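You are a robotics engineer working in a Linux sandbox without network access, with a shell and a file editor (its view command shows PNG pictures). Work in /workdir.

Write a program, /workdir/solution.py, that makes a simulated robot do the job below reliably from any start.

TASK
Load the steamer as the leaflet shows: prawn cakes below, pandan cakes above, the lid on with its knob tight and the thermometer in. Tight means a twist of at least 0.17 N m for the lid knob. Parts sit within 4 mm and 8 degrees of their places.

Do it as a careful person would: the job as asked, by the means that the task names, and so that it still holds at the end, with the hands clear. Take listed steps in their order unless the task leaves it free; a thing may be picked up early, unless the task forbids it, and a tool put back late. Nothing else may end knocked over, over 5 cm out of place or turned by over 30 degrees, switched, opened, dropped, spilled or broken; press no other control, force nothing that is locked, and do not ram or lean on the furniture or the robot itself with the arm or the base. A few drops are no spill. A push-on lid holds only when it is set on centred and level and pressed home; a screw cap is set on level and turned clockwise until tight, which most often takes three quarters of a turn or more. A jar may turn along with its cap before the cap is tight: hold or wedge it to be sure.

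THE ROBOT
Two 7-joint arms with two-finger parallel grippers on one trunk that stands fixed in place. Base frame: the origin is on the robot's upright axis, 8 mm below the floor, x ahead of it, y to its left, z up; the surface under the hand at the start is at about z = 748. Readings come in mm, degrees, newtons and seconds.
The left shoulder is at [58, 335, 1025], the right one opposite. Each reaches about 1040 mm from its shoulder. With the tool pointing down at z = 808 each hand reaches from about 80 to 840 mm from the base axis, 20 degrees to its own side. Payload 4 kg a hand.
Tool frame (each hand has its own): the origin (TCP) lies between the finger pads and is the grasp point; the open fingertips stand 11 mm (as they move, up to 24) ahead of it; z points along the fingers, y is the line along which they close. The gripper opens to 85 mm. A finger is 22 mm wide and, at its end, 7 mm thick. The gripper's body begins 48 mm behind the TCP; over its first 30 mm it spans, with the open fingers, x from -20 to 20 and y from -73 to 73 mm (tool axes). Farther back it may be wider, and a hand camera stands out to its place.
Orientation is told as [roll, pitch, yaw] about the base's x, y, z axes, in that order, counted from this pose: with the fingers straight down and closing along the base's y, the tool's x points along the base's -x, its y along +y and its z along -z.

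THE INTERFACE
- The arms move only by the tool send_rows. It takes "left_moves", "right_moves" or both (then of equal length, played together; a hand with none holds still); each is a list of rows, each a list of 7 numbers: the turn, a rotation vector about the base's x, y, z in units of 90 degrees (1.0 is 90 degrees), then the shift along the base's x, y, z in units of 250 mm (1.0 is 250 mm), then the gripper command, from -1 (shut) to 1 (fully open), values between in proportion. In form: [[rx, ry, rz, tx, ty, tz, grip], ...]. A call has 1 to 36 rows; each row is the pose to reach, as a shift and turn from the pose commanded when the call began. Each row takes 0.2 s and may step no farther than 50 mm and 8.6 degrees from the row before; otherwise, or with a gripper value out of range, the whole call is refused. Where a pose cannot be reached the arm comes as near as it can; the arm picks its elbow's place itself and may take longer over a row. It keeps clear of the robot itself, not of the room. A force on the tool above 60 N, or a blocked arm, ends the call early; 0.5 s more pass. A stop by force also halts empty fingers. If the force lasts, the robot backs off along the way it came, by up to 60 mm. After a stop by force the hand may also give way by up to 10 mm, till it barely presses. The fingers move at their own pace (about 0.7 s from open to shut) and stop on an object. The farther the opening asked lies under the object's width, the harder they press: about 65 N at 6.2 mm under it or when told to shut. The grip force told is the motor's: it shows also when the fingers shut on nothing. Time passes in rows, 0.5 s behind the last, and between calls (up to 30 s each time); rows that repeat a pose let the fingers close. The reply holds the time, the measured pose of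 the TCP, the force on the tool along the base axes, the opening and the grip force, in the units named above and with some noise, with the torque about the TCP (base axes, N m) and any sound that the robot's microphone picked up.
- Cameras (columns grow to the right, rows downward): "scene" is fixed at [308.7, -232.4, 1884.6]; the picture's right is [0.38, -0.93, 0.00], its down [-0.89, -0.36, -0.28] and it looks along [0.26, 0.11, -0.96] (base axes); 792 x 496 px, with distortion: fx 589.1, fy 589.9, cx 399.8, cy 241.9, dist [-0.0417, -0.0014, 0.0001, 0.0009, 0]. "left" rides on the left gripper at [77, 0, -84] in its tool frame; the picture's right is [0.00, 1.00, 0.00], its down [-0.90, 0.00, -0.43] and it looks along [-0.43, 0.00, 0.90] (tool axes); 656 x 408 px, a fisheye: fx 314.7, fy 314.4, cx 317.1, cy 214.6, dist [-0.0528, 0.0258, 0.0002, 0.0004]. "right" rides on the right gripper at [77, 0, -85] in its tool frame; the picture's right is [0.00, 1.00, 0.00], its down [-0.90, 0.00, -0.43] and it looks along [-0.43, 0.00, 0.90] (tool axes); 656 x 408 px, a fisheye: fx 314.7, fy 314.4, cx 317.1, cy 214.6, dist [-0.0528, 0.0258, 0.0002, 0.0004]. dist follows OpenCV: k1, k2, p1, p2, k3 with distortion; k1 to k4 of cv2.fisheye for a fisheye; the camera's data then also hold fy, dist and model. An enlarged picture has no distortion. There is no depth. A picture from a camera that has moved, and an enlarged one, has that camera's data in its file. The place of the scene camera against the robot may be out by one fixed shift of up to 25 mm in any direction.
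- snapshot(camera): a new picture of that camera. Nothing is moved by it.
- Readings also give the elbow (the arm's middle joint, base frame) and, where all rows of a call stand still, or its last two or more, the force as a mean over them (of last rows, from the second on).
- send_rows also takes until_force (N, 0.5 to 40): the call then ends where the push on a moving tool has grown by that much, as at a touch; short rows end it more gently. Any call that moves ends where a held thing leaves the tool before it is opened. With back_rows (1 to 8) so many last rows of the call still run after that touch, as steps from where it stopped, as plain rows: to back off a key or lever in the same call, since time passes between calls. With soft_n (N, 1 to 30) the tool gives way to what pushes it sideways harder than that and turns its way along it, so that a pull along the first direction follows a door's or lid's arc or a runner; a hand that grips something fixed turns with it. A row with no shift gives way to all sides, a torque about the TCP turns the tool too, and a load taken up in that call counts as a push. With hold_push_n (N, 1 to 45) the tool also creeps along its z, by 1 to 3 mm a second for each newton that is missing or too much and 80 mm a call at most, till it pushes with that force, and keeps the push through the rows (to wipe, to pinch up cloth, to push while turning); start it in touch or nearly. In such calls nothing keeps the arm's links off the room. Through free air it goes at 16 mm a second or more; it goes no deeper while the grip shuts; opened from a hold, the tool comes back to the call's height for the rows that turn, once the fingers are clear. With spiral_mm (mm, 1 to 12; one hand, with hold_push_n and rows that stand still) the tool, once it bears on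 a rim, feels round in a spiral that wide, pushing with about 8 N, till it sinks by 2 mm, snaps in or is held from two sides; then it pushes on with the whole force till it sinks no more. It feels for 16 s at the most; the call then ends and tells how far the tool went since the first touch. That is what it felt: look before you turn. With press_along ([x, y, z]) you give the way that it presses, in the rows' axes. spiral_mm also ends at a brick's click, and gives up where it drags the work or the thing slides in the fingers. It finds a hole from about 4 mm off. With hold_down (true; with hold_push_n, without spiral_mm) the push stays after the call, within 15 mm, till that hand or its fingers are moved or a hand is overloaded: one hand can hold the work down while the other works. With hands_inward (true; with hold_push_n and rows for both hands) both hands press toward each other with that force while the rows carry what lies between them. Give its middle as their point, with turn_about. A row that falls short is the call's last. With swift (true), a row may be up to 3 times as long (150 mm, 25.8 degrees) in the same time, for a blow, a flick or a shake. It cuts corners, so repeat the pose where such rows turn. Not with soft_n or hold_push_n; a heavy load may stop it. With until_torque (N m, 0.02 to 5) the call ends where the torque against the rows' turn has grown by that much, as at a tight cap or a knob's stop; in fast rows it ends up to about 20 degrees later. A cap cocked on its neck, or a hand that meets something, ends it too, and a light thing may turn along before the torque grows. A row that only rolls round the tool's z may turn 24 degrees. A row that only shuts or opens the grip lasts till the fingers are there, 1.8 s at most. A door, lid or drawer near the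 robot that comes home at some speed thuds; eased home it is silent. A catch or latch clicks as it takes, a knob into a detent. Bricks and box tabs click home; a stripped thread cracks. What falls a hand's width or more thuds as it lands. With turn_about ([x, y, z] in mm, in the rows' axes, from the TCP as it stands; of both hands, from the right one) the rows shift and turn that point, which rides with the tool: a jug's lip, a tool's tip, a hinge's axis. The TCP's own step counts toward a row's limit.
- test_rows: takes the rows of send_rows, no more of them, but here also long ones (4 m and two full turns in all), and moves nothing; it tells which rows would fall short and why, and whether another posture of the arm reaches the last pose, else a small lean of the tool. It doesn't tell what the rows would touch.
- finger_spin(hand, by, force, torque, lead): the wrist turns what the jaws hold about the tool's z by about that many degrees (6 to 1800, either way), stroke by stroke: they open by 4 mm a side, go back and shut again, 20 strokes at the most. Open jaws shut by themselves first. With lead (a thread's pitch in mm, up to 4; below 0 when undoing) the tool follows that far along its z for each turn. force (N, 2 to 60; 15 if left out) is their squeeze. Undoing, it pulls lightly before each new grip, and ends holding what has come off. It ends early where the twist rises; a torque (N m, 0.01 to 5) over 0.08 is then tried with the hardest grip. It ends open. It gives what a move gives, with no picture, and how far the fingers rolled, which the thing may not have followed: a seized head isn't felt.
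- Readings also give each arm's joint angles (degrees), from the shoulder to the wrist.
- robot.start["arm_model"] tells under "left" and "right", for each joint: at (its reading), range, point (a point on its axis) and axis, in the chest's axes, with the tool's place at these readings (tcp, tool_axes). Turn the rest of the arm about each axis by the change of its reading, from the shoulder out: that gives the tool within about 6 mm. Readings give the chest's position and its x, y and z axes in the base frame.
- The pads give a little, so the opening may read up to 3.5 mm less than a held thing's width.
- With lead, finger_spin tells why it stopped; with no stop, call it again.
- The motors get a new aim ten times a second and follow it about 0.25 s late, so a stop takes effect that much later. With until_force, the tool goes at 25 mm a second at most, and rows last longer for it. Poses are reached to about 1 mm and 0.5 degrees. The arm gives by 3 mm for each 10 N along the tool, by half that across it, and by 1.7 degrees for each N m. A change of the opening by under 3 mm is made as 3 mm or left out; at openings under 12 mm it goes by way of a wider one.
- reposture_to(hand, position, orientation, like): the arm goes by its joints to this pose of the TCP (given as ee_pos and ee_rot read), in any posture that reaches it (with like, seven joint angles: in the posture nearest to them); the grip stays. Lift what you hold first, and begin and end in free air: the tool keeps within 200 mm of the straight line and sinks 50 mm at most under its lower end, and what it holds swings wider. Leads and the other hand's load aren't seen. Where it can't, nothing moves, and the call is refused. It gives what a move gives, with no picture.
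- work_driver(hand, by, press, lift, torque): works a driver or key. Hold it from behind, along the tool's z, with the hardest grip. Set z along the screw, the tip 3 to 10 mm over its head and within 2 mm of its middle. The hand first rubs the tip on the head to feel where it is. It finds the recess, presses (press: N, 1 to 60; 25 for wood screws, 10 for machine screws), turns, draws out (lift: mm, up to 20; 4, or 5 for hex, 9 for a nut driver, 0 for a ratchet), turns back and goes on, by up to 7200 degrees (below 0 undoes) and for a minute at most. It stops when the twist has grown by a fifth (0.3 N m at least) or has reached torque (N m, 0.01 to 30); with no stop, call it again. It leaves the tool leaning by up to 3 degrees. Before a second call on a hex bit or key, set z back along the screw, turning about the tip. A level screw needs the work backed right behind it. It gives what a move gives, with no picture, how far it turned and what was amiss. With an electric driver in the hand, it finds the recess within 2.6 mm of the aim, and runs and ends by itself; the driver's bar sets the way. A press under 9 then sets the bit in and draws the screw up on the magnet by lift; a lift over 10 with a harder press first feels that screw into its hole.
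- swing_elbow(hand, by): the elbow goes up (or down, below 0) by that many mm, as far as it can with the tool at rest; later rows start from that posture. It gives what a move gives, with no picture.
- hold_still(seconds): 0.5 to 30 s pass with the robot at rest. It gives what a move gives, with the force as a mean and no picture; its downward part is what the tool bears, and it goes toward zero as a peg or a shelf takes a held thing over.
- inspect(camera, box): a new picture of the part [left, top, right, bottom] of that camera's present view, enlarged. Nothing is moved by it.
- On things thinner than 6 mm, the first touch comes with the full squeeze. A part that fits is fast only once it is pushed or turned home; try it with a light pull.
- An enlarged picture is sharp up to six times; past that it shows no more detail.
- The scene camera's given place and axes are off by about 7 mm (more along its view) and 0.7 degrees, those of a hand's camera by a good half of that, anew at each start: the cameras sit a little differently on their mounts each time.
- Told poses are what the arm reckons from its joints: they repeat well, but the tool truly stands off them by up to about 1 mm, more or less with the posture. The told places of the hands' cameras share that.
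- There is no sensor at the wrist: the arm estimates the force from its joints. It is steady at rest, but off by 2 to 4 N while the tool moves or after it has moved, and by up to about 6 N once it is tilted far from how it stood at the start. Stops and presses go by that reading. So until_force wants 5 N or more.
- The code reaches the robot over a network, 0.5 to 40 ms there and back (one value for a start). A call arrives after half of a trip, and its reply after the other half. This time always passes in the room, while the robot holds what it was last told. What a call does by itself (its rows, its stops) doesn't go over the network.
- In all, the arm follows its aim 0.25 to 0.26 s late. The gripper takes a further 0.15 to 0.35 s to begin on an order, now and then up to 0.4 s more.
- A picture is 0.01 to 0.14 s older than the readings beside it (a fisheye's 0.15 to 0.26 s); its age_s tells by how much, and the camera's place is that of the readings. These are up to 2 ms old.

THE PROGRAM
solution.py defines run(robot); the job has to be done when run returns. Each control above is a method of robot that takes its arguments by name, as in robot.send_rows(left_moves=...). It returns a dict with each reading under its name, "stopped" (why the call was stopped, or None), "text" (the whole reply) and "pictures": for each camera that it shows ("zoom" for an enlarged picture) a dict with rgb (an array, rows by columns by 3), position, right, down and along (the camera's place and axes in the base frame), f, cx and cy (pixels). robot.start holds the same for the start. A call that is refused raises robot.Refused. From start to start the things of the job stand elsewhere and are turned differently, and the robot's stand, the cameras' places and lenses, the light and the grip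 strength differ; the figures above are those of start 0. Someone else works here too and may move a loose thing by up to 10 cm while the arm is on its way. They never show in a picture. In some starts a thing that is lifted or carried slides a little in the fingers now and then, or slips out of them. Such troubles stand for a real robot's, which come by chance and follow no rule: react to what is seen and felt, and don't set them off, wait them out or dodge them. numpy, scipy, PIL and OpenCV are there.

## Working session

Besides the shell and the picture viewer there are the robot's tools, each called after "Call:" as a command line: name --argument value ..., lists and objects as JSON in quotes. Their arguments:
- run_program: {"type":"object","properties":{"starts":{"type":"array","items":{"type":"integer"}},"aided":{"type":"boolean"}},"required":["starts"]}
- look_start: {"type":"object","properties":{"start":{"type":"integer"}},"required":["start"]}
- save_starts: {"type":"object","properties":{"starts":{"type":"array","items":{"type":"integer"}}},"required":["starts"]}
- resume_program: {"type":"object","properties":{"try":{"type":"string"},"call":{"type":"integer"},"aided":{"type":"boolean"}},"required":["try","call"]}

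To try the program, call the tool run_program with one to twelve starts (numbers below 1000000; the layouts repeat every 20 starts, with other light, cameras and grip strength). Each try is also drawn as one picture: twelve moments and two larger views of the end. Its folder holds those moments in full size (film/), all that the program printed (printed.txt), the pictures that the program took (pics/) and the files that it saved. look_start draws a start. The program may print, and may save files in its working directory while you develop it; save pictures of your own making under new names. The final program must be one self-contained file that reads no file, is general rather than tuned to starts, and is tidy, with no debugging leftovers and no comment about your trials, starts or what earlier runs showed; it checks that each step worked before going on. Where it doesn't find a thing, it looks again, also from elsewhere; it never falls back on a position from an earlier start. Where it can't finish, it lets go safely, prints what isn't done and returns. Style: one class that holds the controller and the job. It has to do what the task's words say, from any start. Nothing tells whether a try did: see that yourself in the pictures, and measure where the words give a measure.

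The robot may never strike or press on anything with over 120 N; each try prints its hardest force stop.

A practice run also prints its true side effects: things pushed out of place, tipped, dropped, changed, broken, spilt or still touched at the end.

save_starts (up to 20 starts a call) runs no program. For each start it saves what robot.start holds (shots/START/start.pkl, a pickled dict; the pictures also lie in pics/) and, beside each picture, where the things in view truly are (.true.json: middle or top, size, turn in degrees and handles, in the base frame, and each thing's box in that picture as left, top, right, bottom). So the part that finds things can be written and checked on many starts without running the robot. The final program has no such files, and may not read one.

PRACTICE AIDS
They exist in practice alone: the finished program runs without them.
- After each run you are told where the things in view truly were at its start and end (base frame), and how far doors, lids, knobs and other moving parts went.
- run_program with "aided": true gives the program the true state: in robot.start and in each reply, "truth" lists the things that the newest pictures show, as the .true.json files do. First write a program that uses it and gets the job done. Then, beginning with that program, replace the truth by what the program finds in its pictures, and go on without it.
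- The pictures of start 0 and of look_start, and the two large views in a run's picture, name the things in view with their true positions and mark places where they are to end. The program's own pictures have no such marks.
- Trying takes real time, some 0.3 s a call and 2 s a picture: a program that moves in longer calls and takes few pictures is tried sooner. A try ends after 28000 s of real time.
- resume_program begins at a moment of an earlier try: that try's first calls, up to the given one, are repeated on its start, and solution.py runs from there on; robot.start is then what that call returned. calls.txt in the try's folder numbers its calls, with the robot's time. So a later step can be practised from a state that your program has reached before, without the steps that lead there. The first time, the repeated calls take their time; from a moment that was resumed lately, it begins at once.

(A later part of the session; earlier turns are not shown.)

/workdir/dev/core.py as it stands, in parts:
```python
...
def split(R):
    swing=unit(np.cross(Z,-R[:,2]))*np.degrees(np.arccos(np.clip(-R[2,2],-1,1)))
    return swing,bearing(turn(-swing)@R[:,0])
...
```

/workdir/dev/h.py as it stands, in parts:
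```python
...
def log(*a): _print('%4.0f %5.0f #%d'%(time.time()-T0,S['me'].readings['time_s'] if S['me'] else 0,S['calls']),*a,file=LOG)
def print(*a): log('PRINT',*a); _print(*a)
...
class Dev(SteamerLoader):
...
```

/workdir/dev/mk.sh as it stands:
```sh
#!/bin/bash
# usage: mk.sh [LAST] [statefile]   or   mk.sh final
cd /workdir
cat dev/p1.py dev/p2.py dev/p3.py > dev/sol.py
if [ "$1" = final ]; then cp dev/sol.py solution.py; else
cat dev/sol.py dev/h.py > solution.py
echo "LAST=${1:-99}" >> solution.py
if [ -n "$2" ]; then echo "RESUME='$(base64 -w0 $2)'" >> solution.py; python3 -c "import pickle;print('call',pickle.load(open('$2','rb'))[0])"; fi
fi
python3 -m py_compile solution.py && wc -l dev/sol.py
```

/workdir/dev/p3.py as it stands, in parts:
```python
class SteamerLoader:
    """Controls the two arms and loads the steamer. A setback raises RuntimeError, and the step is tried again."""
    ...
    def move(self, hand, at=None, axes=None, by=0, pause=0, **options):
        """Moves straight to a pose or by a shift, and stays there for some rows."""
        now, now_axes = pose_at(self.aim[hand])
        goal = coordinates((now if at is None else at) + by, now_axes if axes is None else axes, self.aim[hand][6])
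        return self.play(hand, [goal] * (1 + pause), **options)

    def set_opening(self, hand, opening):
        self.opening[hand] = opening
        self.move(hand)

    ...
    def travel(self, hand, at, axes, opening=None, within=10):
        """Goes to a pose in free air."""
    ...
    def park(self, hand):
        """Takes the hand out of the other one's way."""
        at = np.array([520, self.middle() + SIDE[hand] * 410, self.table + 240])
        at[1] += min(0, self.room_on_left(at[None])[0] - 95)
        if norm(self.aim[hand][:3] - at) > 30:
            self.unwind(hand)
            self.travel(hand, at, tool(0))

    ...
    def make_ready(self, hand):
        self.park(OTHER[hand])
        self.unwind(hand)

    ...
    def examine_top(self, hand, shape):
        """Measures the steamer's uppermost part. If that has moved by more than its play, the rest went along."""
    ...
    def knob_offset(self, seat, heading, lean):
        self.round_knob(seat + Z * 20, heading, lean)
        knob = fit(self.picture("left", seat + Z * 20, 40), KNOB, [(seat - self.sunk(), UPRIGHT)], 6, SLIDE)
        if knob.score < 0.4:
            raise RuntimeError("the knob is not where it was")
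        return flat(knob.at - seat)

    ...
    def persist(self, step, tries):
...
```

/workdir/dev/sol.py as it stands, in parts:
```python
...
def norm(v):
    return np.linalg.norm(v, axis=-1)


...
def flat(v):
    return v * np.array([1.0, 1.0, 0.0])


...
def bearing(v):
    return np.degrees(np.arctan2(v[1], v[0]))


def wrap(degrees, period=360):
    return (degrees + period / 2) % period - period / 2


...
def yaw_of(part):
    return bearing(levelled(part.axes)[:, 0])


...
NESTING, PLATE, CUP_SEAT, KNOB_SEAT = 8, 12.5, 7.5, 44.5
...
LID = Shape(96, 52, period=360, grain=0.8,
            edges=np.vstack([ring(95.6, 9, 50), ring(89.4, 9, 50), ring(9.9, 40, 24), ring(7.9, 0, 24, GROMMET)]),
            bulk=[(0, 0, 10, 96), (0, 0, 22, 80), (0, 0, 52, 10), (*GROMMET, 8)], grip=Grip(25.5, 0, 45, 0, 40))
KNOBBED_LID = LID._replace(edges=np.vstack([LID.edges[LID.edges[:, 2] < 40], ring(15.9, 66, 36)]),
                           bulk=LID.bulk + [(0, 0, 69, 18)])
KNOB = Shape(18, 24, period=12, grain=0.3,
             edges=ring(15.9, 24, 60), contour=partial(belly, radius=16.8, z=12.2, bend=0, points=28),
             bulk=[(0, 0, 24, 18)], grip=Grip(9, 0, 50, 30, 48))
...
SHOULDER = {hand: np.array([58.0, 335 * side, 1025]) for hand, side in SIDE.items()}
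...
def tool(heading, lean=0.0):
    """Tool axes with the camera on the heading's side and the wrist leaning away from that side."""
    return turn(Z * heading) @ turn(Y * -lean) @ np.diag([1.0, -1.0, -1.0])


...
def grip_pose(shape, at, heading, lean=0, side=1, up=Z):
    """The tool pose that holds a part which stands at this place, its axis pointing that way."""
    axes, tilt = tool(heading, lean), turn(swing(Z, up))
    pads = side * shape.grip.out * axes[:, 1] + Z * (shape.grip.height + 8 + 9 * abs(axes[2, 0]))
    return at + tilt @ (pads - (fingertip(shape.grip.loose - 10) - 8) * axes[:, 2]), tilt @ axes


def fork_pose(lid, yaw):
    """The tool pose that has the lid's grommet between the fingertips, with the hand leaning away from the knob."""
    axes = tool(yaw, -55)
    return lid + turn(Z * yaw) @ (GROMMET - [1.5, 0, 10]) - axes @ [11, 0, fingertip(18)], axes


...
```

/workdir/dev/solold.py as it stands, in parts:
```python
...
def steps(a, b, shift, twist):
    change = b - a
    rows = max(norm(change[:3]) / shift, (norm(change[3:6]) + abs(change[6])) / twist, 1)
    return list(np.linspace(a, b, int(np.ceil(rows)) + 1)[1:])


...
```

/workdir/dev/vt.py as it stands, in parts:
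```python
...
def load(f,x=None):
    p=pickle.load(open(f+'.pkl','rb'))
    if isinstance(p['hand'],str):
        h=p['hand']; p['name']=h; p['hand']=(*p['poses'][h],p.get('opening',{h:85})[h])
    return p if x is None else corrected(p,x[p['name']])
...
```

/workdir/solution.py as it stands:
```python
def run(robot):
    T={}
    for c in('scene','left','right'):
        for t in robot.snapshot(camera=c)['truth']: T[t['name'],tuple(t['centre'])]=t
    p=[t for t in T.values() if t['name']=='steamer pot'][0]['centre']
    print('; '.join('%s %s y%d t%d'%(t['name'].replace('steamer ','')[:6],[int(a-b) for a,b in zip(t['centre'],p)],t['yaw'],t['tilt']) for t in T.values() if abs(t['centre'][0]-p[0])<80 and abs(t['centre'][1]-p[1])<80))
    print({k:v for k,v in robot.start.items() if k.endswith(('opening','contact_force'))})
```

```bash
cd /workdir/dev; ls p3_v*; for f in $(ls p3_v*.py | head -2); do echo == $f; awk '/def tighten/{f=1} /def straighten_lid/{f=0} f' $f | head -48; done; ls *.md *.txt ../*.md 2>/dev/null
```

```text
p3_v2.py
p3_v3.py
p3_v4.py
p3_v5.py
p3_v6.py
p3_v7.py
== p3_v2.py
    def tighten(self):
        """The left hand screws the knob down, while the right one keeps the lid from turning by its grommet.

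        Once the thread has taken, the lid hangs just clear of the tier, so that it does not drag that along.
        """
        lid = self.examine("right", "lid", KNOBBED_LID)
        seat, ahead = lid.at + Z * KNOB_SEAT, bearing(lid.at - SHOULDER["left"])
        short = norm(overreach("left", *grip_pose(KNOB, seat, 0)))
        lean, half = (short / 3.2, 50) if short > 11 else (0, 100)
        self.park("right")
        self.travel("left", *grip_pose(KNOB, seat + Z * 20, ahead - half, lean), KNOB.grip.loose)
        seat += np.mean([self.knob_offset(seat, heading, lean) for heading in (ahead - half, ahead + half)], 0)
        at, axes = fork_pose(lid.at, bearing(lid.axes[:, 0]))
        self.travel("right", at + Z * 22, axes, 24)
        if self.move("right", at, shift=4, until_force=8) or self.round_knob(seat, ahead + half, lean, until_force=10):
            raise RuntimeError("the fingers met something on the lid")
        self.set_opening("right", 18)
        for _ in range(1300 // half):
            self.set_opening("left", KNOB.grip.firm)
            if not self.grips("left"):
                raise RuntimeError("the fingers did not close on the knob")
            if self.screwed < 720:
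                self.round_knob(seat - Z * 0.5, ahead + half - 10, lean)
            tight = self.stroke(seat + Z * 3, ahead - half, lean)
            self.round_knob(seat, self.aim["left"][6], lean)
            self.set_opening("left", 44)
            if tight:
                break
            self.round_knob(seat, ahead + half, lean)
        self.set_opening("right", 30)
        for hand in SIDE:
            self.move(hand, by=Z * 20, shift=10)
        self.screwed *= tight                     # a knob that never gets tight has not taken the thread
        return tight

    def sunk(self):
        return Z * THREAD_PITCH * min(self.screwed / 360, THREAD_TURNS)

    def round_knob(self, seat, heading, lean, **limits):
        """Takes the left hand round the knob's axis to that heading."""
        start = self.aim["left"][6]
        headings = np.linspace(start, heading, 2 + int(abs(heading - start) / 23))
        stops = [coordinates(*grip_pose(KNOB, seat - self.sunk(), a, lean), a) for a in headings]
        stopped = self.play("left", stops, twist=8.4 if lean else 23.5, **limits)
        self.screwed += (start - self.aim["left"][6]) * (self.opening["left"] == KNOB.grip.firm)
        return stopped

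    def knob_offset(self, seat, heading, lean):
== p3_v3.py
    def tighten(self):
        """The left hand screws the knob down, while the right one holds the lid by its grommet."""
        lid = self.examine("right", "lid", KNOBBED_LID)
        seat, ahead = lid.at + Z * KNOB_SEAT, bearing(lid.at - SHOULDER["left"])
        short = norm(overreach("left", *grip_pose(KNOB, seat, 0)))
        lean, half = (short / 3.2, 50) if short > 11 else (0, 100)
        self.park("right")
        self.travel("left", *grip_pose(KNOB, seat + Z * 20, ahead - half, lean), KNOB.grip.loose)
        seat += np.mean([self.knob_offset(seat, heading, lean) for heading in (ahead - half, ahead + half)], 0)
        seat += self.hold_lid(lid)
        if self.round_knob(seat, ahead + half, lean, until_force=10):
            raise RuntimeError("the fingers met something at the knob")
        for _ in range(1300 // half):
            self.set_opening("left", KNOB.grip.firm)
            if not self.grips("left"):
                raise RuntimeError("the fingers did not close on the knob")
            if tight := self.stroke(seat - Z * 0.5, ahead - half, lean):
                break
            self.set_opening("left", 44)
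            self.round_knob(seat, ahead + half, lean)
        self.set_opening("right", 36)
        self.round_knob(seat, self.aim["left"][6] + wrap(self.yaw - bearing(lid.axes[:, 0])), lean)
        self.move("left", by=Z * -2)
        self.set_opening("left", 44)
        for hand in SIDE:
            self.move(hand, by=Z * 20, shift=10)
        self.screwed *= tight                     # a knob that never gets tight has not taken the thread
        return tight

    def hold_lid(self, lid):
        """Pinches the grommet and eases the lid up and off the tier's wall. Returns how far that has moved the knob."""
        at, axes = fork_pose(lid.at, bearing(lid.axes[:, 0]))
        self.travel("right", at + Z * 22, axes, 24)
        if self.move("right", at, shift=4, until_force=8) and self.aim["right"][2] > at[2] + 3:
            raise RuntimeError("the fingers met something at the grommet")
        self.set_opening("right", 0)
        if not self.grips("right"):
            raise RuntimeError("the fingers did not close on the grommet")
        shift = flat(self.parts["upper tier"].at - lid.at)
        shift = unit(shift) * min(norm(shift), 2) * (norm(shift) < 5)
        self.move("right", *fork_pose(lid.at + shift + Z * 3, bearing(lid.axes[:, 0])), shift=1.5)
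        return shift + Z * 2

    def sunk(self):
        return Z * THREAD_PITCH * min(self.screwed / 360, THREAD_TURNS)

    def round_knob(self, seat, heading, lean, **limits):
        """Takes the left hand round the knob's axis to that heading."""
```

Call:
resume_program --try "065_start506" --call 268 --aided true

```text
start 506: the program ran to its end; ended at 488 s after 3 calls; force stops 0; side effects: steam lid is still touched; picture: runs/071_start506/film.png
truly, at the start (base frame, mm): steamer pot middle [515.0, 9.0, 783.0], turned -90.0 degrees; steamer tier middle [621.0, 226.0, 768.0], turned -88.0 degrees; prawn rice cake middle [374.0, 446.0, 758.0], turned -43.0 degrees; prawn rice cake middle [383.0, 305.0, 758.0], turned 136.0 degrees; prawn rice cake middle [464.0, 408.0, 758.0], turned -153.0 degrees; prawn rice cake middle [479.0, 329.0, 758.0], turned -1.0 degrees; prawn rice cake middle [586.0, 380.0, 758.0], turned 133.0 degrees; steamer tier middle [561.0, -233.0, 768.0], turned -90.0 degrees; pandan rice cake middle [570.0, 466.0, 758.0], turned 149.0 degrees; pandan rice cake middle [359.0, 170.0, 758.0], turned -104.0 degrees; pandan rice cake middle [467.0, 198.0, 758.0], turned -17.0 degrees; pandan rice cake middle [692.0, 55.0, 758.0], turned 103.0 degrees; pandan rice cake middle [391.0, -259.0, 758.0], turned 69.0 degrees; steamer lid middle [436.0, -511.0, 771.0], turned -167.0 degrees; thermometer middle [692.0, -430.0, 756.0], turned 29.0 degrees; lid knob middle [392.0, -187.0, 757.0], turned 75.0 degrees
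truly, at the end (base frame, mm): steamer pot middle [515.0, 10.0, 783.0], turned -90.0 degrees; steamer tier middle [516.0, 9.0, 836.0], turned -90.0 degrees; steamer tier middle [515.0, 8.0, 874.0], turned -91.0 degrees; pandan rice cake middle [499.0, 58.0, 871.0], turned 135.0 degrees; pandan rice cake middle [461.0, 9.0, 871.0], turned 7.0 degrees; pandan rice cake middle [559.0, 38.0, 871.0], turned 68.0 degrees; steamer lid middle [514.0, 10.0, 939.0], turned -100.0 degrees; thermometer middle [692.0, -430.0, 756.0], turned 29.0 degrees; lid knob middle [392.0, -187.0, 757.0], turned 75.0 degrees; steamer leaflet middle [867.0, 36.0, 878.0], turned -90.0 degrees
pot [0, 0, 0] y-90 t0; tier [1, -1, 53] y-90 t0; tier [0, -2, 91] y-91 t0; lid [-2, 0, 156] y-100 t0; pandan [-16, 48, 88] y135 t0; pandan [-54, -1, 88] y7 t0; pandan [44, 28, 88] y68 t0; lid [-1, 0, 156] y-100 t0
{'left_contact_force': [-0.1, 0.4, 1.0], 'left_opening': 54.5, 'right_contact_force': [0.4, -0.1, -4.1], 'right_opening': 21.2}
```

Call:
resume_program --try "065_start511" --call 296 --aided true

```text
start 511: the program ran to its end; ended at 539 s after 3 calls; force stops 0; side effects: steam lid is still touched; picture: runs/072_start511/film.png
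truly, at the start (base frame, mm): steamer pot middle [498.0, 5.0, 780.0], turned -92.0 degrees; steamer tier middle [597.0, 260.0, 765.0], turned -93.0 degrees; prawn rice cake middle [446.0, 255.0, 755.0], turned -145.0 degrees; prawn rice cake middle [676.0, 423.0, 755.0], turned -2.0 degrees; prawn rice cake middle [424.0, 452.0, 755.0], turned -135.0 degrees; prawn rice cake middle [346.0, 196.0, 755.0], turned -95.0 degrees; prawn rice cake middle [328.0, 471.0, 755.0], turned -32.0 degrees; steamer tier middle [591.0, -220.0, 765.0], turned -85.0 degrees; pandan rice cake middle [400.0, 360.0, 755.0], turned 51.0 degrees; pandan rice cake middle [423.0, 166.0, 755.0], turned 124.0 degrees; pandan rice cake middle [542.0, 456.0, 755.0], turned -12.0 degrees; pandan rice cake middle [352.0, -154.0, 755.0], turned -96.0 degrees; pandan rice cake middle [410.0, -282.0, 755.0], turned -165.0 degrees; steamer lid middle [409.0, -453.0, 768.0], turned 10.0 degrees; thermometer middle [777.0, -288.0, 763.0], turned -57.0 degrees; lid knob middle [566.0, -490.0, 753.0], turned -61.0 degrees
truly, at the end (base frame, mm): steamer pot middle [497.0, 5.0, 780.0], turned -92.0 degrees; steamer tier middle [495.0, 5.0, 833.0], turned -93.0 degrees; steamer tier middle [494.0, 4.0, 871.0], turned -95.0 degrees; steamer lid middle [494.0, 3.0, 914.0], turned -89.0 degrees; thermometer middle [777.0, -288.0, 763.0], turned -57.0 degrees; lid knob middle [494.0, 3.0, 944.0], turned -58.0 degrees; steamer leaflet middle [809.0, 9.0, 874.0], turned -90.0 degrees; thermometer rest middle [587.0, -425.0, 759.0], turned -90.0 degrees
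pot [0, 0, 0] y-92 t0; tier [0, -1, 53] y-91 t0; tier [-2, -1, 91] y-91 t0; lid [-2, 0, 132] y-93 t0; lid kn [-2, 0, 161] y-62 t0; tier [-2, 0, 53] y-93 t0; tier [-3, 0, 91] y-94 t0; lid [-2, -1, 135] y-90 t1; lid kn [-2, -2, 164] y-59 t1; pot [-1, 0, 0] y-92 t0; tier [-3, 0, 53] y-93 t0; lid [-4, -2, 135] y-89 t1; lid kn [-4, -2, 165] y-58 t1
{'left_contact_force': [-0.1, 0.6, 0.4], 'left_opening': 48.1, 'right_contact_force': [-2.2, -0.3, 2.3], 'right_opening': 15.9}
```

```bash
cd /workdir/dev; export OMP_NUM_THREADS=1; cat > w1.py <<'EOF'
import sys,glob,pickle,collections,numpy as np
N=collections.Counter(); E=collections.defaultdict(list)
for D in sorted(sum((glob.glob('/workdir/runs/'+a+'*') for a in sys.argv[1:]),[])):
    st=0; seen={}; steps=set(); drop=False
    try: L=open(D+'/log.txt').readlines()
    except: continue
    for l in L:
        if ' STEP ' in l: st=int(l.split('STEP')[1].split()[0])
        if 'DROP' in l or 'slipped' in l: seen={}; drop=st
        if ' PIC ' not in l or st<5: continue
        p=pickle.load(open(D+'/p%03d.pkl'%int(l.split('PIC')[1].split()[0]),'rb')); T=p['truth']
        if not T: break
        pot=[t for t in T if t['name']=='steamer pot']
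        if not pot: continue
        pot=np.array(pot[0]['centre']); ev=[]
        if st!=drop: steps.add(st)
        for t in T:
            d=t['centre']-pot
            if 'cake' in t['name'] and np.hypot(*d[:2])<75 and d[2]<100:
                k=[k for k in seen if np.linalg.norm(np.array(k)-d)<20]
                if k:
                    o=seen.pop(k[0]); dy=(t['yaw']-o[0]+180)%360-180
                    if (abs(dy)>1.5 or abs(t['tilt']-o[1])>3) and st!=drop and (st!=6 or 'prawn' in t['name']): ev.append('%s%+d%s'%(t['name'][:2],dy,'!'*(t['tilt']>3)))
                seen[tuple(d)]=t['yaw'],t['tilt']
        if ev: E[st].append(D.split('/')[-1].replace('_start','_')+':'+l.split()[-1][:7]+':'+','.join(ev))
    N.update(steps)
for s in sorted(N): print(s,N[s],*E[s])
EOF
python3 w1.py 03 04 062 063 064; grep -h "set_opening" ../runs/057_start41[68]/log.txt | grep " r " | awk '{for(i=1;i<=NF;i++) if($i=="o") print int($(i+1)+.5), int($(i+2)/5)*5}' | sort | uniq -c | sort -rn | head
```

```text
5 58
6 54
7 51
8 39
9 35 035_304:look_cl:pr-3,pr-3,pr-2,pr-3,pr-2,pa-3,pa-3,pa-3,pa+5,pa-2 035_308:look_cl:pr-2,pr-2,pr-2,pr-2,pa-2,pa-2,pa-2,pa-2,pa-2
10 34 035_304:look_cl:pa+2 035_309:look_cl:pa+2,pa+2!,pa+2,pa+77!,pa+2 035_310:look_cl:pr-2,pr+2,pr-2!,pr+3,pa+7!,pa-1!,pa-2 035_312:look_cl:pa-4 035_317:look_cl:pa-2,pa-3,pa-5,pa-2,pa-2 063_403:look_at:pa-2 063_413:look_at:pr-2,pa-2 063_414:look_at:pa+1! 063_414:look_at:pa+0 064_412:look_at:pa-10,pa-48,pa-4,pa-6
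11 17 035_309:gauge_i:pa-3!
     18 16 45
     17 36 0
     10 19 0
      9 48 0
      8 85 0
      8 35 20
      4 40 0
      4 22 45
      1 55 0
      1 48 15
```

```bash
cd /workdir/dev; cat > x9.py <<'EOF'

RNG=np.random.default_rng()
def state(s,tag,kind,cam='left'):
    s.robot.inspect(camera=cam,box=[220,80,420,300])
    L=[(t['name'][:12],*t['centre'],t['yaw'],t['tilt']) for t in S['truth'] if abs(t['centre'][0]-s.parts['pot'].at[0])<80 and abs(t['centre'][1]-s.parts['pot'].at[1])<80]
    log('STATE',repr((tag,kind,'',L)))
    g=lambda n:np.array(max((t for t in L if t[0]==n),key=lambda t:t[3])[1:6])
    return g('steamer lid'),g('steamer tier'),g('steamer pot')
_knob=Dev.set_knob
def set_knob(s):
    if S.get('boss'): return _knob(s)
    S['boss']=1; lid=s.parts['lid']; h=bearing(lid.at-SHOULDER['right'])
    s.make_ready('right'); s.travel('right',*grip_pose(LID,lid.at+Z*30,h),40); s.move('right',by=Z*-30)
    l,t,p=state(s,'start','S','right'); l0=l.copy(); t0=time.time(); at=lambda l,z:lid.at+flat(l[:3]-l0[:3])+Z*z
    while time.time()-t0<1500:
        o=[0,16,18.5][RNG.integers(3)]; kind='boss%g'%o
        try:
            s.move('right',*grip_pose(LID,at(l,0)+flat(RNG.normal(0,.5,3)),h))
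            s.set_opening('right',o); l,t,p=state(s,'1close',kind,'right')
            by=np.clip(wrap(p[3]-l[3],180),-15,15); c=(t+p)/2
            s.move('right',by=Z*16,shift=8); s.move('right',*grip_pose(LID,at(c,16),h+by)); state(s,'2lift',kind,'right')
            s.move('right',*grip_pose(LID,at(c,-2),h+by),shift=2.5,until_force=6); s.set_opening('right',40); l,t,p=state(s,'3open',kind,'right'); log('YAWERR',kind,wrap(l[3]-p[3],180))
        except RuntimeError as x:
            print('Setback',kind,x); s.set_opening('right',40); l,t,p=state(s,'fail',kind,'right')
    s.move('right',by=Z*36); SteamerLoader.persist(s,partial(s.stack,'right','lid',LID),0); s.examine_top('right',LID); s.attempt=0
    return _knob(s)
Dev.set_knob=set_knob
_tighten=Dev.tighten
def tighten(s):
    SteamerLoader.persist(s,partial(_tighten,s),2); SteamerLoader.persist(s,s.straighten_lid,3)
    lid=s.examine_top('right',KNOBBED_LID); s.park('right')
    seat=lid.at+Z*KNOB_SEAT; ahead=bearing(lid.at-SHOULDER['left'])
    s.travel('left',*grip_pose(KNOB,seat+Z*20,ahead),48); seat+=s.knob_offset(seat,ahead,0)
    l,t,p=state(s,'start','S'); l0=l.copy(); up=lambda l,z:grip_pose(KNOB,seat+flat(l[:3]-l0[:3])+Z*(z-4),ahead)
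    fork=lambda l,d=0:fork_pose(lid.at+flat(l[:3]-l0[:3])+d,yaw_of(lid)+l[3]-l0[3])
    s.travel('right',*fork(l,Z*22),24); s.move('right',*fork(l),shift=4); s.move('left',*up(l,0)); t0=time.time()
    while time.time()-t0<4200:
        kind='ABCD'[RNG.integers(4)]
        try:
            e=flat(RNG.normal(0,.5,3)); s.move('right',*fork(l,e+Z*2*(kind=='D')))
            if kind=='D':
                s.move('left',*up(l,0)); s.set_opening('left',30); s.move('left',by=Z*3.5); state(s,'0left',kind)
            if kind=='C': s.set_opening('right',19)
            s.set_opening('right',dict(A=0,B=12.5,C=14.5,D=0)[kind]); l,t,p=state(s,'1close',kind)
            if kind=='D': s.set_opening('left',44); s.move('right',by=Z*1.5)
            else: s.move('right',by=Z*3.5)
            if kind in'BC': state(s,'2lift',kind); s.set_opening('right',0)
            c=t+np.clip(p-t,-1,1)+np.clip(RNG.normal(0,.6,5),-1,1); c[3]=l[3]+np.clip(wrap(p[3]-l[3],180),-4,4)
            s.move('right',*fork(c,Z*3.5)); state(s,'3air',kind)
            s.set_opening('right',24); l,t,p=state(s,'4drop',kind)
            if l[4]>1.5: raise RuntimeError('riding')
        except RuntimeError as x:
            print('Setback',kind,str(x)[:60]); s.set_opening('left',44); s.set_opening('right',30); s.move('right',by=Z*25); l,t,p=state(s,'fail',kind)
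            s.move('left',*up(l,0)); s.set_opening('left',30); s.move('left',by=Z*6); s.move('left',up(t,3)[0],tool(ahead+np.clip(wrap(p[3]-l[3],180),-20,20)),shift=2); s.move('left',by=Z*-3); s.set_opening('left',44)
            l,t,p=state(s,'fail2',kind); s.opening['right']=24; s.move('right',*fork(l,Z*22))
    s.move('right',by=Z*25); s.move('left',by=Z*25)
    return True
Dev.tighten=tighten
def print(*a): log('PRINT',*a)
EOF
./mk.sh 10; cat x9.py >> ../solution.py; python3 -m py_compile ../solution.py
```

```text
1575 dev/sol.py
```

Call:
run_program --starts '[402,403,404,407,411,414,417,506,511,435]' --aided true

```text
start 402: the program ran to its end; ended at 3201 s after 4129 calls; force stops 0; side effects: none; picture: runs/073_start402/film.png
truly, at the start (base frame, mm): steamer pot middle [514.0, -71.0, 770.0], turned -88.0 degrees; steamer tier middle [611.0, 151.0, 755.0], turned -92.0 degrees; prawn rice cake middle [368.0, 314.0, 745.0], turned -99.0 degrees; prawn rice cake middle [459.0, 124.0, 745.0], turned 18.0 degrees; prawn rice cake middle [356.0, 230.0, 745.0], turned -112.0 degrees; prawn rice cake middle [473.0, 367.0, 745.0], turned 57.0 degrees; prawn rice cake middle [569.0, 360.0, 745.0], turned 87.0 degrees; steamer tier middle [644.0, -328.0, 755.0], turned -88.0 degrees; pandan rice cake middle [369.0, 74.0, 745.0], turned 21.0 degrees; pandan rice cake middle [453.0, 222.0, 745.0], turned -45.0 degrees; pandan rice cake middle [347.0, 391.0, 745.0], turned -62.0 degrees; pandan rice cake middle [432.0, -267.0, 745.0], turned 175.0 degrees; pandan rice cake middle [343.0, -233.0, 745.0], turned -25.0 degrees; steamer lid middle [455.0, -437.0, 758.0], turned -88.0 degrees; thermometer middle [700.0, -456.0, 749.0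], turned 81.0 degrees; lid knob middle [580.0, -576.0, 744.0], turned 25.0 degrees
truly, at the end (base frame, mm): steamer pot middle [513.0, -71.0, 770.0], turned -87.0 degrees; steamer tier middle [513.0, -71.0, 823.0], turned -87.0 degrees; prawn rice cake middle [460.0, -75.0, 820.0], turned 122.0 degrees; steamer tier middle [513.0, -72.0, 861.0], turned -86.0 degrees; pandan rice cake middle [500.0, -123.0, 858.0], turned -114.0 degrees; pandan rice cake middle [493.0, -21.0, 860.0], turned -115.0 degrees; pandan rice cake middle [459.0, -76.0, 858.0], turned 43.0 degrees; pandan rice cake middle [552.0, -37.0, 858.0], turned -163.0 degrees; pandan rice cake middle [557.0, -100.0, 858.0], turned -138.0 degrees; steamer lid middle [514.0, -73.0, 902.0], turned -86.0 degrees; thermometer middle [700.0, -456.0, 749.0], turned 81.0 degrees; lid knob middle [514.0, -73.0, 928.0], turned 158.0 degrees; thermometer rest middle [628.0, -507.0, 749.0], turned -88.0 degrees; slotted steel die middle [441.0, -764.0, 742.0], turned -88.0 degrees; brass die middle [439.0, -854.0, 742.0], turned -88.0 degrees; wooden cradle middle [569.0, -860.0, 740.0], turned -88.0 degrees

start 403: the program ran to its end; ended at 3490 s after 4052 calls; force stops 0; side effects: none; picture: runs/073_start403/film.png
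truly, at the start (base frame, mm): steamer pot middle [469.0, -3.0, 775.0], turned -87.0 degrees; steamer tier middle [538.0, 226.0, 760.0], turned -90.0 degrees; prawn rice cake middle [514.0, 403.0, 750.0], turned 6.0 degrees; prawn rice cake middle [380.0, 198.0, 750.0], turned 169.0 degrees; prawn rice cake middle [376.0, 477.0, 750.0], turned -29.0 degrees; prawn rice cake middle [341.0, 374.0, 750.0], turned 132.0 degrees; prawn rice cake middle [589.0, 377.0, 750.0], turned 4.0 degrees; steamer tier middle [538.0, -240.0, 760.0], turned -92.0 degrees; pandan rice cake middle [432.0, 383.0, 750.0], turned 56.0 degrees; pandan rice cake middle [291.0, 151.0, 750.0], turned 0.0 degrees; pandan rice cake middle [357.0, 279.0, 750.0], turned -161.0 degrees; pandan rice cake middle [336.0, -176.0, 750.0], turned 165.0 degrees; pandan rice cake middle [389.0, -251.0, 750.0], turned 0.0 degrees; steamer lid middle [380.0, -391.0, 763.0], turned -92.0 degrees; thermometer middle [414.0, -578.0, 747.0], turned 125.0 degrees; lid knob middle [713.0, -335.0, 749.0], turned -74.0 degrees
truly, at the end (base frame, mm): steamer pot middle [469.0, -3.0, 775.0], turned -87.0 degrees; steamer tier middle [471.0, -3.0, 828.0], turned -88.0 degrees; prawn rice cake middle [456.0, -54.0, 825.0], turned 17.0 degrees; prawn rice cake middle [515.0, -32.0, 825.0], turned -29.0 degrees; steamer tier middle [471.0, -5.0, 866.0], turned -86.0 degrees; pandan rice cake middle [469.0, -25.0, 869.0], turned 82.0 degrees; pandan rice cake middle [419.0, -8.0, 863.0], turned 50.0 degrees; pandan rice cake middle [453.0, 41.0, 866.0], turned 70.0 degrees; pandan rice cake middle [512.0, 31.0, 863.0], turned -126.0 degrees; pandan rice cake middle [436.0, -53.0, 875.0], turned 18.0 degrees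; steamer lid middle [469.0, -4.0, 907.0], turned -86.0 degrees; thermometer middle [414.0, -578.0, 747.0], turned 125.0 degrees; lid knob middle [469.0, -4.0, 933.0], turned 35.0 degrees; thermometer rest middle [541.0, -455.0, 754.0], turned -92.0 degrees; slotted steel die middle [336.0, -697.0, 747.0], turned -92.0 degrees

start 404: the program ran to its end; ended at 3096 s after 3679 calls; force stops 0; side effects: none; picture: runs/073_start404/film.png
truly, at the start (base frame, mm): steamer pot middle [565.0, -29.0, 774.0], turned -85.0 degrees; steamer tier middle [619.0, 203.0, 759.0], turned -89.0 degrees; prawn rice cake middle [545.0, 348.0, 749.0], turned 143.0 degrees; prawn rice cake middle [389.0, 277.0, 749.0], turned 83.0 degrees; prawn rice cake middle [431.0, 384.0, 749.0], turned 76.0 degrees; prawn rice cake middle [462.0, 304.0, 749.0], turned -83.0 degrees; prawn rice cake middle [662.0, 376.0, 749.0], turned 111.0 degrees; steamer tier middle [626.0, -254.0, 759.0], turned -87.0 degrees; pandan rice cake middle [392.0, 143.0, 749.0], turned -56.0 degrees; pandan rice cake middle [379.0, 11.0, 749.0], turned 103.0 degrees; pandan rice cake middle [460.0, 223.0, 749.0], turned -88.0 degrees; pandan rice cake middle [384.0, -138.0, 749.0], turned 106.0 degrees; pandan rice cake middle [405.0, -233.0, 749.0], turned -103.0 degrees; steamer lid middle [485.0, -501.0, 762.0], turned 176.0 degrees; thermometer middle [493.0, -249.0, 753.0], turned -29.0 degrees; lid knob middle [643.0, -396.0, 748.0], turned -69.0 degrees
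truly, at the end (base frame, mm): steamer pot middle [565.0, -29.0, 774.0], turned -85.0 degrees; steamer tier middle [564.0, -27.0, 827.0], turned -85.0 degrees; prawn rice cake middle [610.0, -55.0, 825.0], turned -102.0 degrees; steamer tier middle [564.0, -28.0, 865.0], turned -85.0 degrees; pandan rice cake middle [511.0, -31.0, 863.0], turned -10.0 degrees; pandan rice cake middle [609.0, -54.0, 863.0], turned 79.0 degrees; pandan rice cake middle [543.0, 22.0, 863.0], turned -143.0 degrees; pandan rice cake middle [605.0, 8.0, 863.0], turned 137.0 degrees; pandan rice cake middle [551.0, -78.0, 863.0], turned -40.0 degrees; steamer lid middle [565.0, -30.0, 906.0], turned -85.0 degrees; thermometer middle [493.0, -249.0, 753.0], turned -29.0 degrees; lid knob middle [565.0, -30.0, 932.0], turned 26.0 degrees; thermometer rest middle [644.0, -465.0, 758.0], turned -89.0 degrees; slotted steel die middle [455.0, -719.0, 746.0], turned -89.0 degrees; brass die middle [452.0, -809.0, 746.0], turned -89.0 degrees; wooden cradle middle [582.0, -817.0, 745.0], turned -89.0 degrees

start 407: the program ran to its end; ended at 3643 s after 4683 calls; force stops 1, the hardest at 60 N; side effects: none; picture: runs/073_start407/film.png
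truly, at the start (base frame, mm): steamer pot middle [551.0, -3.0, 782.0], turned -94.0 degrees; steamer tier middle [703.0, 250.0, 767.0], turned -104.0 degrees; prawn rice cake middle [451.0, 358.0, 757.0], turned -83.0 degrees; prawn rice cake middle [464.0, 465.0, 757.0], turned 136.0 degrees; prawn rice cake middle [548.0, 364.0, 757.0], turned -103.0 degrees; prawn rice cake middle [560.0, 436.0, 757.0], turned -107.0 degrees; prawn rice cake middle [768.0, 409.0, 757.0], turned 23.0 degrees; steamer tier middle [666.0, -235.0, 767.0], turned -96.0 degrees; pandan rice cake middle [440.0, 251.0, 757.0], turned -170.0 degrees; pandan rice cake middle [486.0, 147.0, 757.0], turned 63.0 degrees; pandan rice cake middle [519.0, 274.0, 757.0], turned 101.0 degrees; pandan rice cake middle [471.0, -148.0, 757.0], turned -152.0 degrees; pandan rice cake middle [495.0, -251.0, 757.0], turned -178.0 degrees; steamer lid middle [473.0, -402.0, 770.0], turned -97.0 degrees; thermometer middle [678.0, -415.0, 765.0], turned 143.0 degrees; lid knob middle [808.0, -356.0, 756.0], turned 64.0 degrees
truly, at the end (base frame, mm): steamer pot middle [551.0, -4.0, 782.0], turned -95.0 degrees; steamer tier middle [549.0, -4.0, 835.0], turned -166.0 degrees; prawn rice cake middle [589.0, -39.0, 832.0], turned -169.0 degrees; steamer tier middle [548.0, -4.0, 873.0], turned -95.0 degrees; pandan rice cake middle [496.0, 1.0, 873.0], turned 97.0 degrees; pandan rice cake middle [545.0, -64.0, 876.0], turned 123.0 degrees; pandan rice cake middle [536.0, 47.0, 870.0], turned 43.0 degrees; pandan rice cake middle [537.0, -1.0, 886.0], turned 143.0 degrees; pandan rice cake middle [495.0, -47.0, 876.0], turned 119.0 degrees; steamer lid middle [550.0, -5.0, 915.0], turned -96.0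 degrees; thermometer middle [678.0, -415.0, 765.0], turned 143.0 degrees; lid knob middle [550.0, -5.0, 941.0], turned 100.0 degrees; thermometer rest middle [650.0, -454.0, 761.0], turned -95.0 degrees; slotted steel die middle [440.0, -690.0, 754.0], turned -94.0 degrees; brass die middle [429.0, -779.0, 754.0], turned -94.0 degrees

start 411: the program ran to its end; ended at 2855 s after 3424 calls; force stops 0; side effects: none; picture: runs/073_start411/film.png
truly, at the start (base frame, mm): steamer pot middle [498.0, 5.0, 780.0], turned -92.0 degrees; steamer tier middle [597.0, 260.0, 765.0], turned -93.0 degrees; prawn rice cake middle [446.0, 255.0, 755.0], turned -145.0 degrees; prawn rice cake middle [676.0, 423.0, 755.0], turned -2.0 degrees; prawn rice cake middle [424.0, 452.0, 755.0], turned -135.0 degrees; prawn rice cake middle [346.0, 196.0, 755.0], turned -95.0 degrees; prawn rice cake middle [328.0, 471.0, 755.0], turned -32.0 degrees; steamer tier middle [591.0, -220.0, 765.0], turned -85.0 degrees; pandan rice cake middle [400.0, 360.0, 755.0], turned 51.0 degrees; pandan rice cake middle [423.0, 166.0, 755.0], turned 124.0 degrees; pandan rice cake middle [542.0, 456.0, 755.0], turned -12.0 degrees; pandan rice cake middle [352.0, -154.0, 755.0], turned -96.0 degrees; pandan rice cake middle [410.0, -282.0, 755.0], turned -165.0 degrees; steamer lid middle [409.0, -453.0, 768.0], turned 10.0 degrees; thermometer middle [772.0, -314.0, 758.0], turned -9.0 degrees; lid knob middle [566.0, -490.0, 753.0], turned -61.0 degrees
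truly, at the end (base frame, mm): steamer pot middle [498.0, 6.0, 780.0], turned -92.0 degrees; steamer tier middle [499.0, 6.0, 833.0], turned -92.0 degrees; prawn rice cake middle [483.0, 58.0, 830.0], turned -46.0 degrees; steamer tier middle [499.0, 8.0, 871.0], turned -91.0 degrees; pandan rice cake middle [459.0, 45.0, 874.0], turned 12.0 degrees; pandan rice cake middle [554.0, -9.0, 874.0], turned -161.0 degrees; pandan rice cake middle [502.0, 66.0, 874.0], turned -23.0 degrees; pandan rice cake middle [491.0, 7.0, 874.0], turned -92.0 degrees; pandan rice cake middle [541.0, 39.0, 868.0], turned -70.0 degrees; steamer lid middle [499.0, 6.0, 912.0], turned -92.0 degrees; thermometer middle [772.0, -314.0, 758.0], turned -9.0 degrees; lid knob middle [499.0, 6.0, 937.0], turned 48.0 degrees; thermometer rest middle [587.0, -425.0, 759.0], turned -90.0 degrees; slotted steel die middle [391.0, -674.0, 752.0], turned -90.0 degrees; wooden cradle middle [516.0, -775.0, 750.0], turned -90.0 degrees; brass die middle [386.0, -764.0, 752.0], turned -90.0 degrees

start 414: the program ran to its end; ended at 1685 s after 1374 calls; force stops 1, the hardest at 60 N; side effects: none; picture: runs/073_start414/film.png
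truly, at the start (base frame, mm): steamer pot middle [575.0, 102.0, 769.0], turned -84.0 degrees; steamer tier middle [619.0, 325.0, 754.0], turned 92.0 degrees; prawn rice cake middle [368.0, 564.0, 744.0], turned 77.0 degrees; prawn rice cake middle [373.0, 384.0, 744.0], turned -93.0 degrees; prawn rice cake middle [587.0, 483.0, 744.0], turned 110.0 degrees; prawn rice cake middle [455.0, 404.0, 744.0], turned -68.0 degrees; prawn rice cake middle [474.0, 524.0, 744.0], turned -81.0 degrees; steamer tier middle [645.0, -107.0, 754.0], turned -85.0 degrees; pandan rice cake middle [448.0, 257.0, 744.0], turned -81.0 degrees; pandan rice cake middle [358.0, 175.0, 744.0], turned 127.0 degrees; pandan rice cake middle [471.0, 332.0, 744.0], turned -85.0 degrees; pandan rice cake middle [453.0, -81.0, 744.0], turned -87.0 degrees; pandan rice cake middle [421.0, -175.0, 744.0], turned -4.0 degrees; steamer lid middle [506.0, -341.0, 757.0], turned 12.0 degrees; thermometer middle [477.0, -183.0, 747.0], turned 66.0 degrees; lid knob middle [801.0, -309.0, 743.0], turned 111.0 degrees
truly, at the end (base frame, mm): steamer pot middle [573.0, 105.0, 769.0], turned -84.0 degrees; steamer tier middle [574.0, 103.0, 822.0], turned 60.0 degrees; prawn rice cake middle [614.0, 138.0, 819.0], turned -66.0 degrees; prawn rice cake middle [620.0, 76.0, 819.0], turned 67.0 degrees; steamer tier middle [579.0, 99.0, 863.0], turned -87.0 degrees; pandan rice cake middle [562.0, 149.0, 856.0], turned 163.0 degrees; pandan rice cake middle [616.0, 132.0, 864.0], turned -180.0 degrees; pandan rice cake middle [622.0, 72.0, 866.0], turned -141.0 degrees; pandan rice cake middle [563.0, 52.0, 864.0], turned -43.0 degrees; pandan rice cake middle [526.0, 97.0, 855.0], turned -11.0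 degrees; steamer lid middle [576.0, 102.0, 904.0], turned -84.0 degrees; thermometer middle [477.0, -183.0, 747.0], turned 66.0 degrees; lid knob middle [798.0, -311.0, 743.0], turned 101.0 degrees; thermometer rest middle [687.0, -327.0, 748.0], turned -85.0 degrees; slotted steel die middle [513.0, -592.0, 741.0], turned -85.0 degrees; brass die middle [515.0, -682.0, 741.0], turned -85.0 degrees

start 417: the program ran to its end; ended at 3230 s after 4112 calls; force stops 0; side effects: none; picture: runs/073_start417/film.png
truly, at the start (base frame, mm): steamer pot middle [563.0, -46.0, 774.0], turned -86.0 degrees; steamer tier middle [581.0, 193.0, 759.0], turned -86.0 degrees; prawn rice cake middle [367.0, 431.0, 749.0], turned -75.0 degrees; prawn rice cake middle [507.0, 418.0, 749.0], turned 66.0 degrees; prawn rice cake middle [613.0, 439.0, 749.0], turned 23.0 degrees; prawn rice cake middle [735.0, 374.0, 749.0], turned 105.0 degrees; prawn rice cake middle [529.0, 339.0, 749.0], turned -96.0 degrees; steamer tier middle [659.0, -269.0, 759.0], turned -87.0 degrees; pandan rice cake middle [425.0, 197.0, 749.0], turned -79.0 degrees; pandan rice cake middle [405.0, 99.0, 749.0], turned 63.0 degrees; pandan rice cake middle [429.0, 280.0, 749.0], turned 147.0 degrees; pandan rice cake middle [435.0, -199.0, 749.0], turned 33.0 degrees; pandan rice cake middle [516.0, -305.0, 749.0], turned -94.0 degrees; steamer lid middle [490.0, -453.0, 762.0], turned -85.0 degrees; thermometer middle [627.0, -539.0, 757.0], turned 49.0 degrees; lid knob middle [753.0, -395.0, 748.0], turned 101.0 degrees
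truly, at the end (base frame, mm): steamer pot middle [563.0, -46.0, 774.0], turned -86.0 degrees; steamer tier middle [563.0, -45.0, 827.0], turned -86.0 degrees; prawn rice cake middle [543.0, 4.0, 824.0], turned 34.0 degrees; steamer tier middle [562.0, -45.0, 865.0], turned -89.0 degrees; pandan rice cake middle [604.0, -15.0, 862.0], turned -13.0 degrees; pandan rice cake middle [507.0, -47.0, 862.0], turned 102.0 degrees; pandan rice cake middle [544.0, 4.0, 862.0], turned 74.0 degrees; pandan rice cake middle [544.0, -96.0, 862.0], turned 76.0 degrees; pandan rice cake middle [603.0, -73.0, 864.0], turned -178.0 degrees; steamer lid middle [562.0, -47.0, 906.0], turned -86.0 degrees; thermometer middle [627.0, -539.0, 757.0], turned 49.0 degrees; lid knob middle [562.0, -47.0, 932.0], turned 126.0 degrees; thermometer rest middle [677.0, -477.0, 758.0], turned 93.0 degrees; slotted steel die middle [497.0, -738.0, 746.0], turned -87.0 degrees; brass die middle [498.0, -828.0, 746.0], turned -87.0 degrees

start 506: the program ran to its end; ended at 3229 s after 3883 calls; force stops 0; side effects: none; picture: runs/073_start506/film.png
truly, at the start (base frame, mm): steamer pot middle [515.0, 9.0, 783.0], turned -90.0 degrees; steamer tier middle [621.0, 226.0, 768.0], turned -88.0 degrees; prawn rice cake middle [374.0, 446.0, 758.0], turned -43.0 degrees; prawn rice cake middle [383.0, 305.0, 758.0], turned 136.0 degrees; prawn rice cake middle [464.0, 408.0, 758.0], turned -153.0 degrees; prawn rice cake middle [479.0, 329.0, 758.0], turned -1.0 degrees; prawn rice cake middle [586.0, 380.0, 758.0], turned 133.0 degrees; steamer tier middle [561.0, -233.0, 768.0], turned -90.0 degrees; pandan rice cake middle [570.0, 466.0, 758.0], turned 149.0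 degrees; pandan rice cake middle [359.0, 170.0, 758.0], turned -104.0 degrees; pandan rice cake middle [467.0, 198.0, 758.0], turned -17.0 degrees; pandan rice cake middle [692.0, 55.0, 758.0], turned 103.0 degrees; pandan rice cake middle [391.0, -259.0, 758.0], turned 69.0 degrees; steamer lid middle [436.0, -511.0, 771.0], turned -167.0 degrees; thermometer middle [692.0, -430.0, 756.0], turned 29.0 degrees; lid knob middle [392.0, -187.0, 757.0], turned 75.0 degrees
truly, at the end (base frame, mm): steamer pot middle [515.0, 15.0, 783.0], turned -88.0 degrees; steamer tier middle [515.0, 15.0, 836.0], turned -87.0 degrees; prawn rice cake middle [496.0, 64.0, 833.0], turned 129.0 degrees; steamer tier middle [516.0, 15.0, 874.0], turned -88.0 degrees; pandan rice cake middle [497.0, 66.0, 873.0], turned 122.0 degrees; pandan rice cake middle [467.0, 13.0, 874.0], turned -116.0 degrees; pandan rice cake middle [559.0, -15.0, 871.0], turned -58.0 degrees; pandan rice cake middle [557.0, 46.0, 871.0], turned 77.0 degrees; pandan rice cake middle [503.0, -32.0, 874.0], turned 116.0 degrees; steamer lid middle [515.0, 15.0, 915.0], turned -88.0 degrees; thermometer middle [692.0, -430.0, 756.0], turned 29.0 degrees; lid knob middle [515.0, 15.0, 941.0], turned 16.0 degrees; thermometer rest middle [612.0, -431.0, 762.0], turned -90.0 degrees; slotted steel die middle [416.0, -680.0, 755.0], turned -90.0 degrees

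start 511: the program ran to its end; ended at 3098 s after 3675 calls; force stops 0; side effects: none; picture: runs/073_start511/film.png
truly, at the start (base frame, mm): steamer pot middle [498.0, 5.0, 780.0], turned -92.0 degrees; steamer tier middle [597.0, 260.0, 765.0], turned -93.0 degrees; prawn rice cake middle [446.0, 255.0, 755.0], turned -145.0 degrees; prawn rice cake middle [676.0, 423.0, 755.0], turned -2.0 degrees; prawn rice cake middle [424.0, 452.0, 755.0], turned -135.0 degrees; prawn rice cake middle [346.0, 196.0, 755.0], turned -95.0 degrees; prawn rice cake middle [328.0, 471.0, 755.0], turned -32.0 degrees; steamer tier middle [591.0, -220.0, 765.0], turned -85.0 degrees; pandan rice cake middle [400.0, 360.0, 755.0], turned 51.0 degrees; pandan rice cake middle [423.0, 166.0, 755.0], turned 124.0 degrees; pandan rice cake middle [542.0, 456.0, 755.0], turned -12.0 degrees; pandan rice cake middle [352.0, -154.0, 755.0], turned -96.0 degrees; pandan rice cake middle [410.0, -282.0, 755.0], turned -165.0 degrees; steamer lid middle [409.0, -453.0, 768.0], turned 10.0 degrees; thermometer middle [777.0, -288.0, 763.0], turned -57.0 degrees; lid knob middle [566.0, -490.0, 753.0], turned -61.0 degrees
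truly, at the end (base frame, mm): steamer pot middle [503.0, 3.0, 780.0], turned -92.0 degrees; steamer tier middle [505.0, 4.0, 833.0], turned -92.0 degrees; prawn rice cake middle [490.0, 55.0, 830.0], turned -25.0 degrees; steamer tier middle [505.0, 2.0, 871.0], turned -92.0 degrees; pandan rice cake middle [454.0, 5.0, 868.0], turned 46.0 degrees; pandan rice cake middle [547.0, -28.0, 868.0], turned 102.0 degrees; pandan rice cake middle [491.0, 55.0, 868.0], turned -15.0 degrees; pandan rice cake middle [487.0, -46.0, 868.0], turned -77.0 degrees; pandan rice cake middle [548.0, 32.0, 868.0], turned -137.0 degrees; steamer lid middle [504.0, 1.0, 912.0], turned -92.0 degrees; thermometer middle [777.0, -288.0, 763.0], turned -57.0 degrees; lid knob middle [504.0, 1.0, 937.0], turned -70.0 degrees; thermometer rest middle [587.0, -425.0, 759.0], turned -90.0 degrees; slotted steel die middle [391.0, -674.0, 752.0], turned -90.0 degrees; wooden cradle middle [515.0, -775.0, 750.0], turned -90.0 degrees; brass die middle [385.0, -764.0, 752.0], turned -90.0 degrees

start 435: the program ran to its end; ended at 3350 s after 4071 calls; force stops 0; side effects: none; picture: runs/073_start435/film.png
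truly, at the start (base frame, mm): steamer pot middle [573.0, -40.0, 772.0], turned -85.0 degrees; steamer tier middle [665.0, 233.0, 757.0], turned -88.0 degrees; prawn rice cake middle [432.0, 111.0, 747.0], turned -170.0 degrees; prawn rice cake middle [397.0, 307.0, 747.0], turned 26.0 degrees; prawn rice cake middle [430.0, 388.0, 747.0], turned 154.0 degrees; prawn rice cake middle [664.0, 419.0, 747.0], turned -28.0 degrees; prawn rice cake middle [584.0, 384.0, 747.0], turned -108.0 degrees; steamer tier middle [673.0, -256.0, 757.0], turned -88.0 degrees; pandan rice cake middle [518.0, 208.0, 747.0], turned -68.0 degrees; pandan rice cake middle [508.0, 287.0, 747.0], turned -102.0 degrees; pandan rice cake middle [509.0, 123.0, 747.0], turned -169.0 degrees; pandan rice cake middle [519.0, -192.0, 747.0], turned -76.0 degrees; pandan rice cake middle [444.0, -230.0, 747.0], turned -29.0 degrees; steamer lid middle [547.0, -467.0, 760.0], turned -92.0 degrees; thermometer middle [880.0, -406.0, 750.0], turned -156.0 degrees; lid knob middle [773.0, -410.0, 746.0], turned -102.0 degrees
truly, at the end (base frame, mm): steamer pot middle [574.0, -40.0, 772.0], turned -85.0 degrees; steamer tier middle [574.0, -41.0, 825.0], turned -85.0 degrees; prawn rice cake middle [523.0, -46.0, 822.0], turned 43.0 degrees; steamer tier middle [575.0, -40.0, 863.0], turned -85.0 degrees; pandan rice cake middle [554.0, 5.0, 863.0], turned -117.0 degrees; pandan rice cake middle [542.0, -50.0, 866.0], turned -72.0 degrees; pandan rice cake middle [643.0, -41.0, 866.0], turned 165.0 degrees; pandan rice cake middle [613.0, -4.0, 860.0], turned -40.0 degrees; pandan rice cake middle [586.0, -77.0, 866.0], turned 58.0 degrees; steamer lid middle [575.0, -40.0, 904.0], turned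 -85.0 degrees; thermometer middle [880.0, -406.0, 750.0], turned -156.0 degrees; lid knob middle [575.0, -40.0, 930.0], turned -78.0 degrees; thermometer rest middle [694.0, -470.0, 756.0], turned -88.0 degrees; slotted steel die middle [508.0, -728.0, 744.0], turned -88.0 degrees; brass die middle [507.0, -818.0, 744.0], turned -88.0 degrees
```

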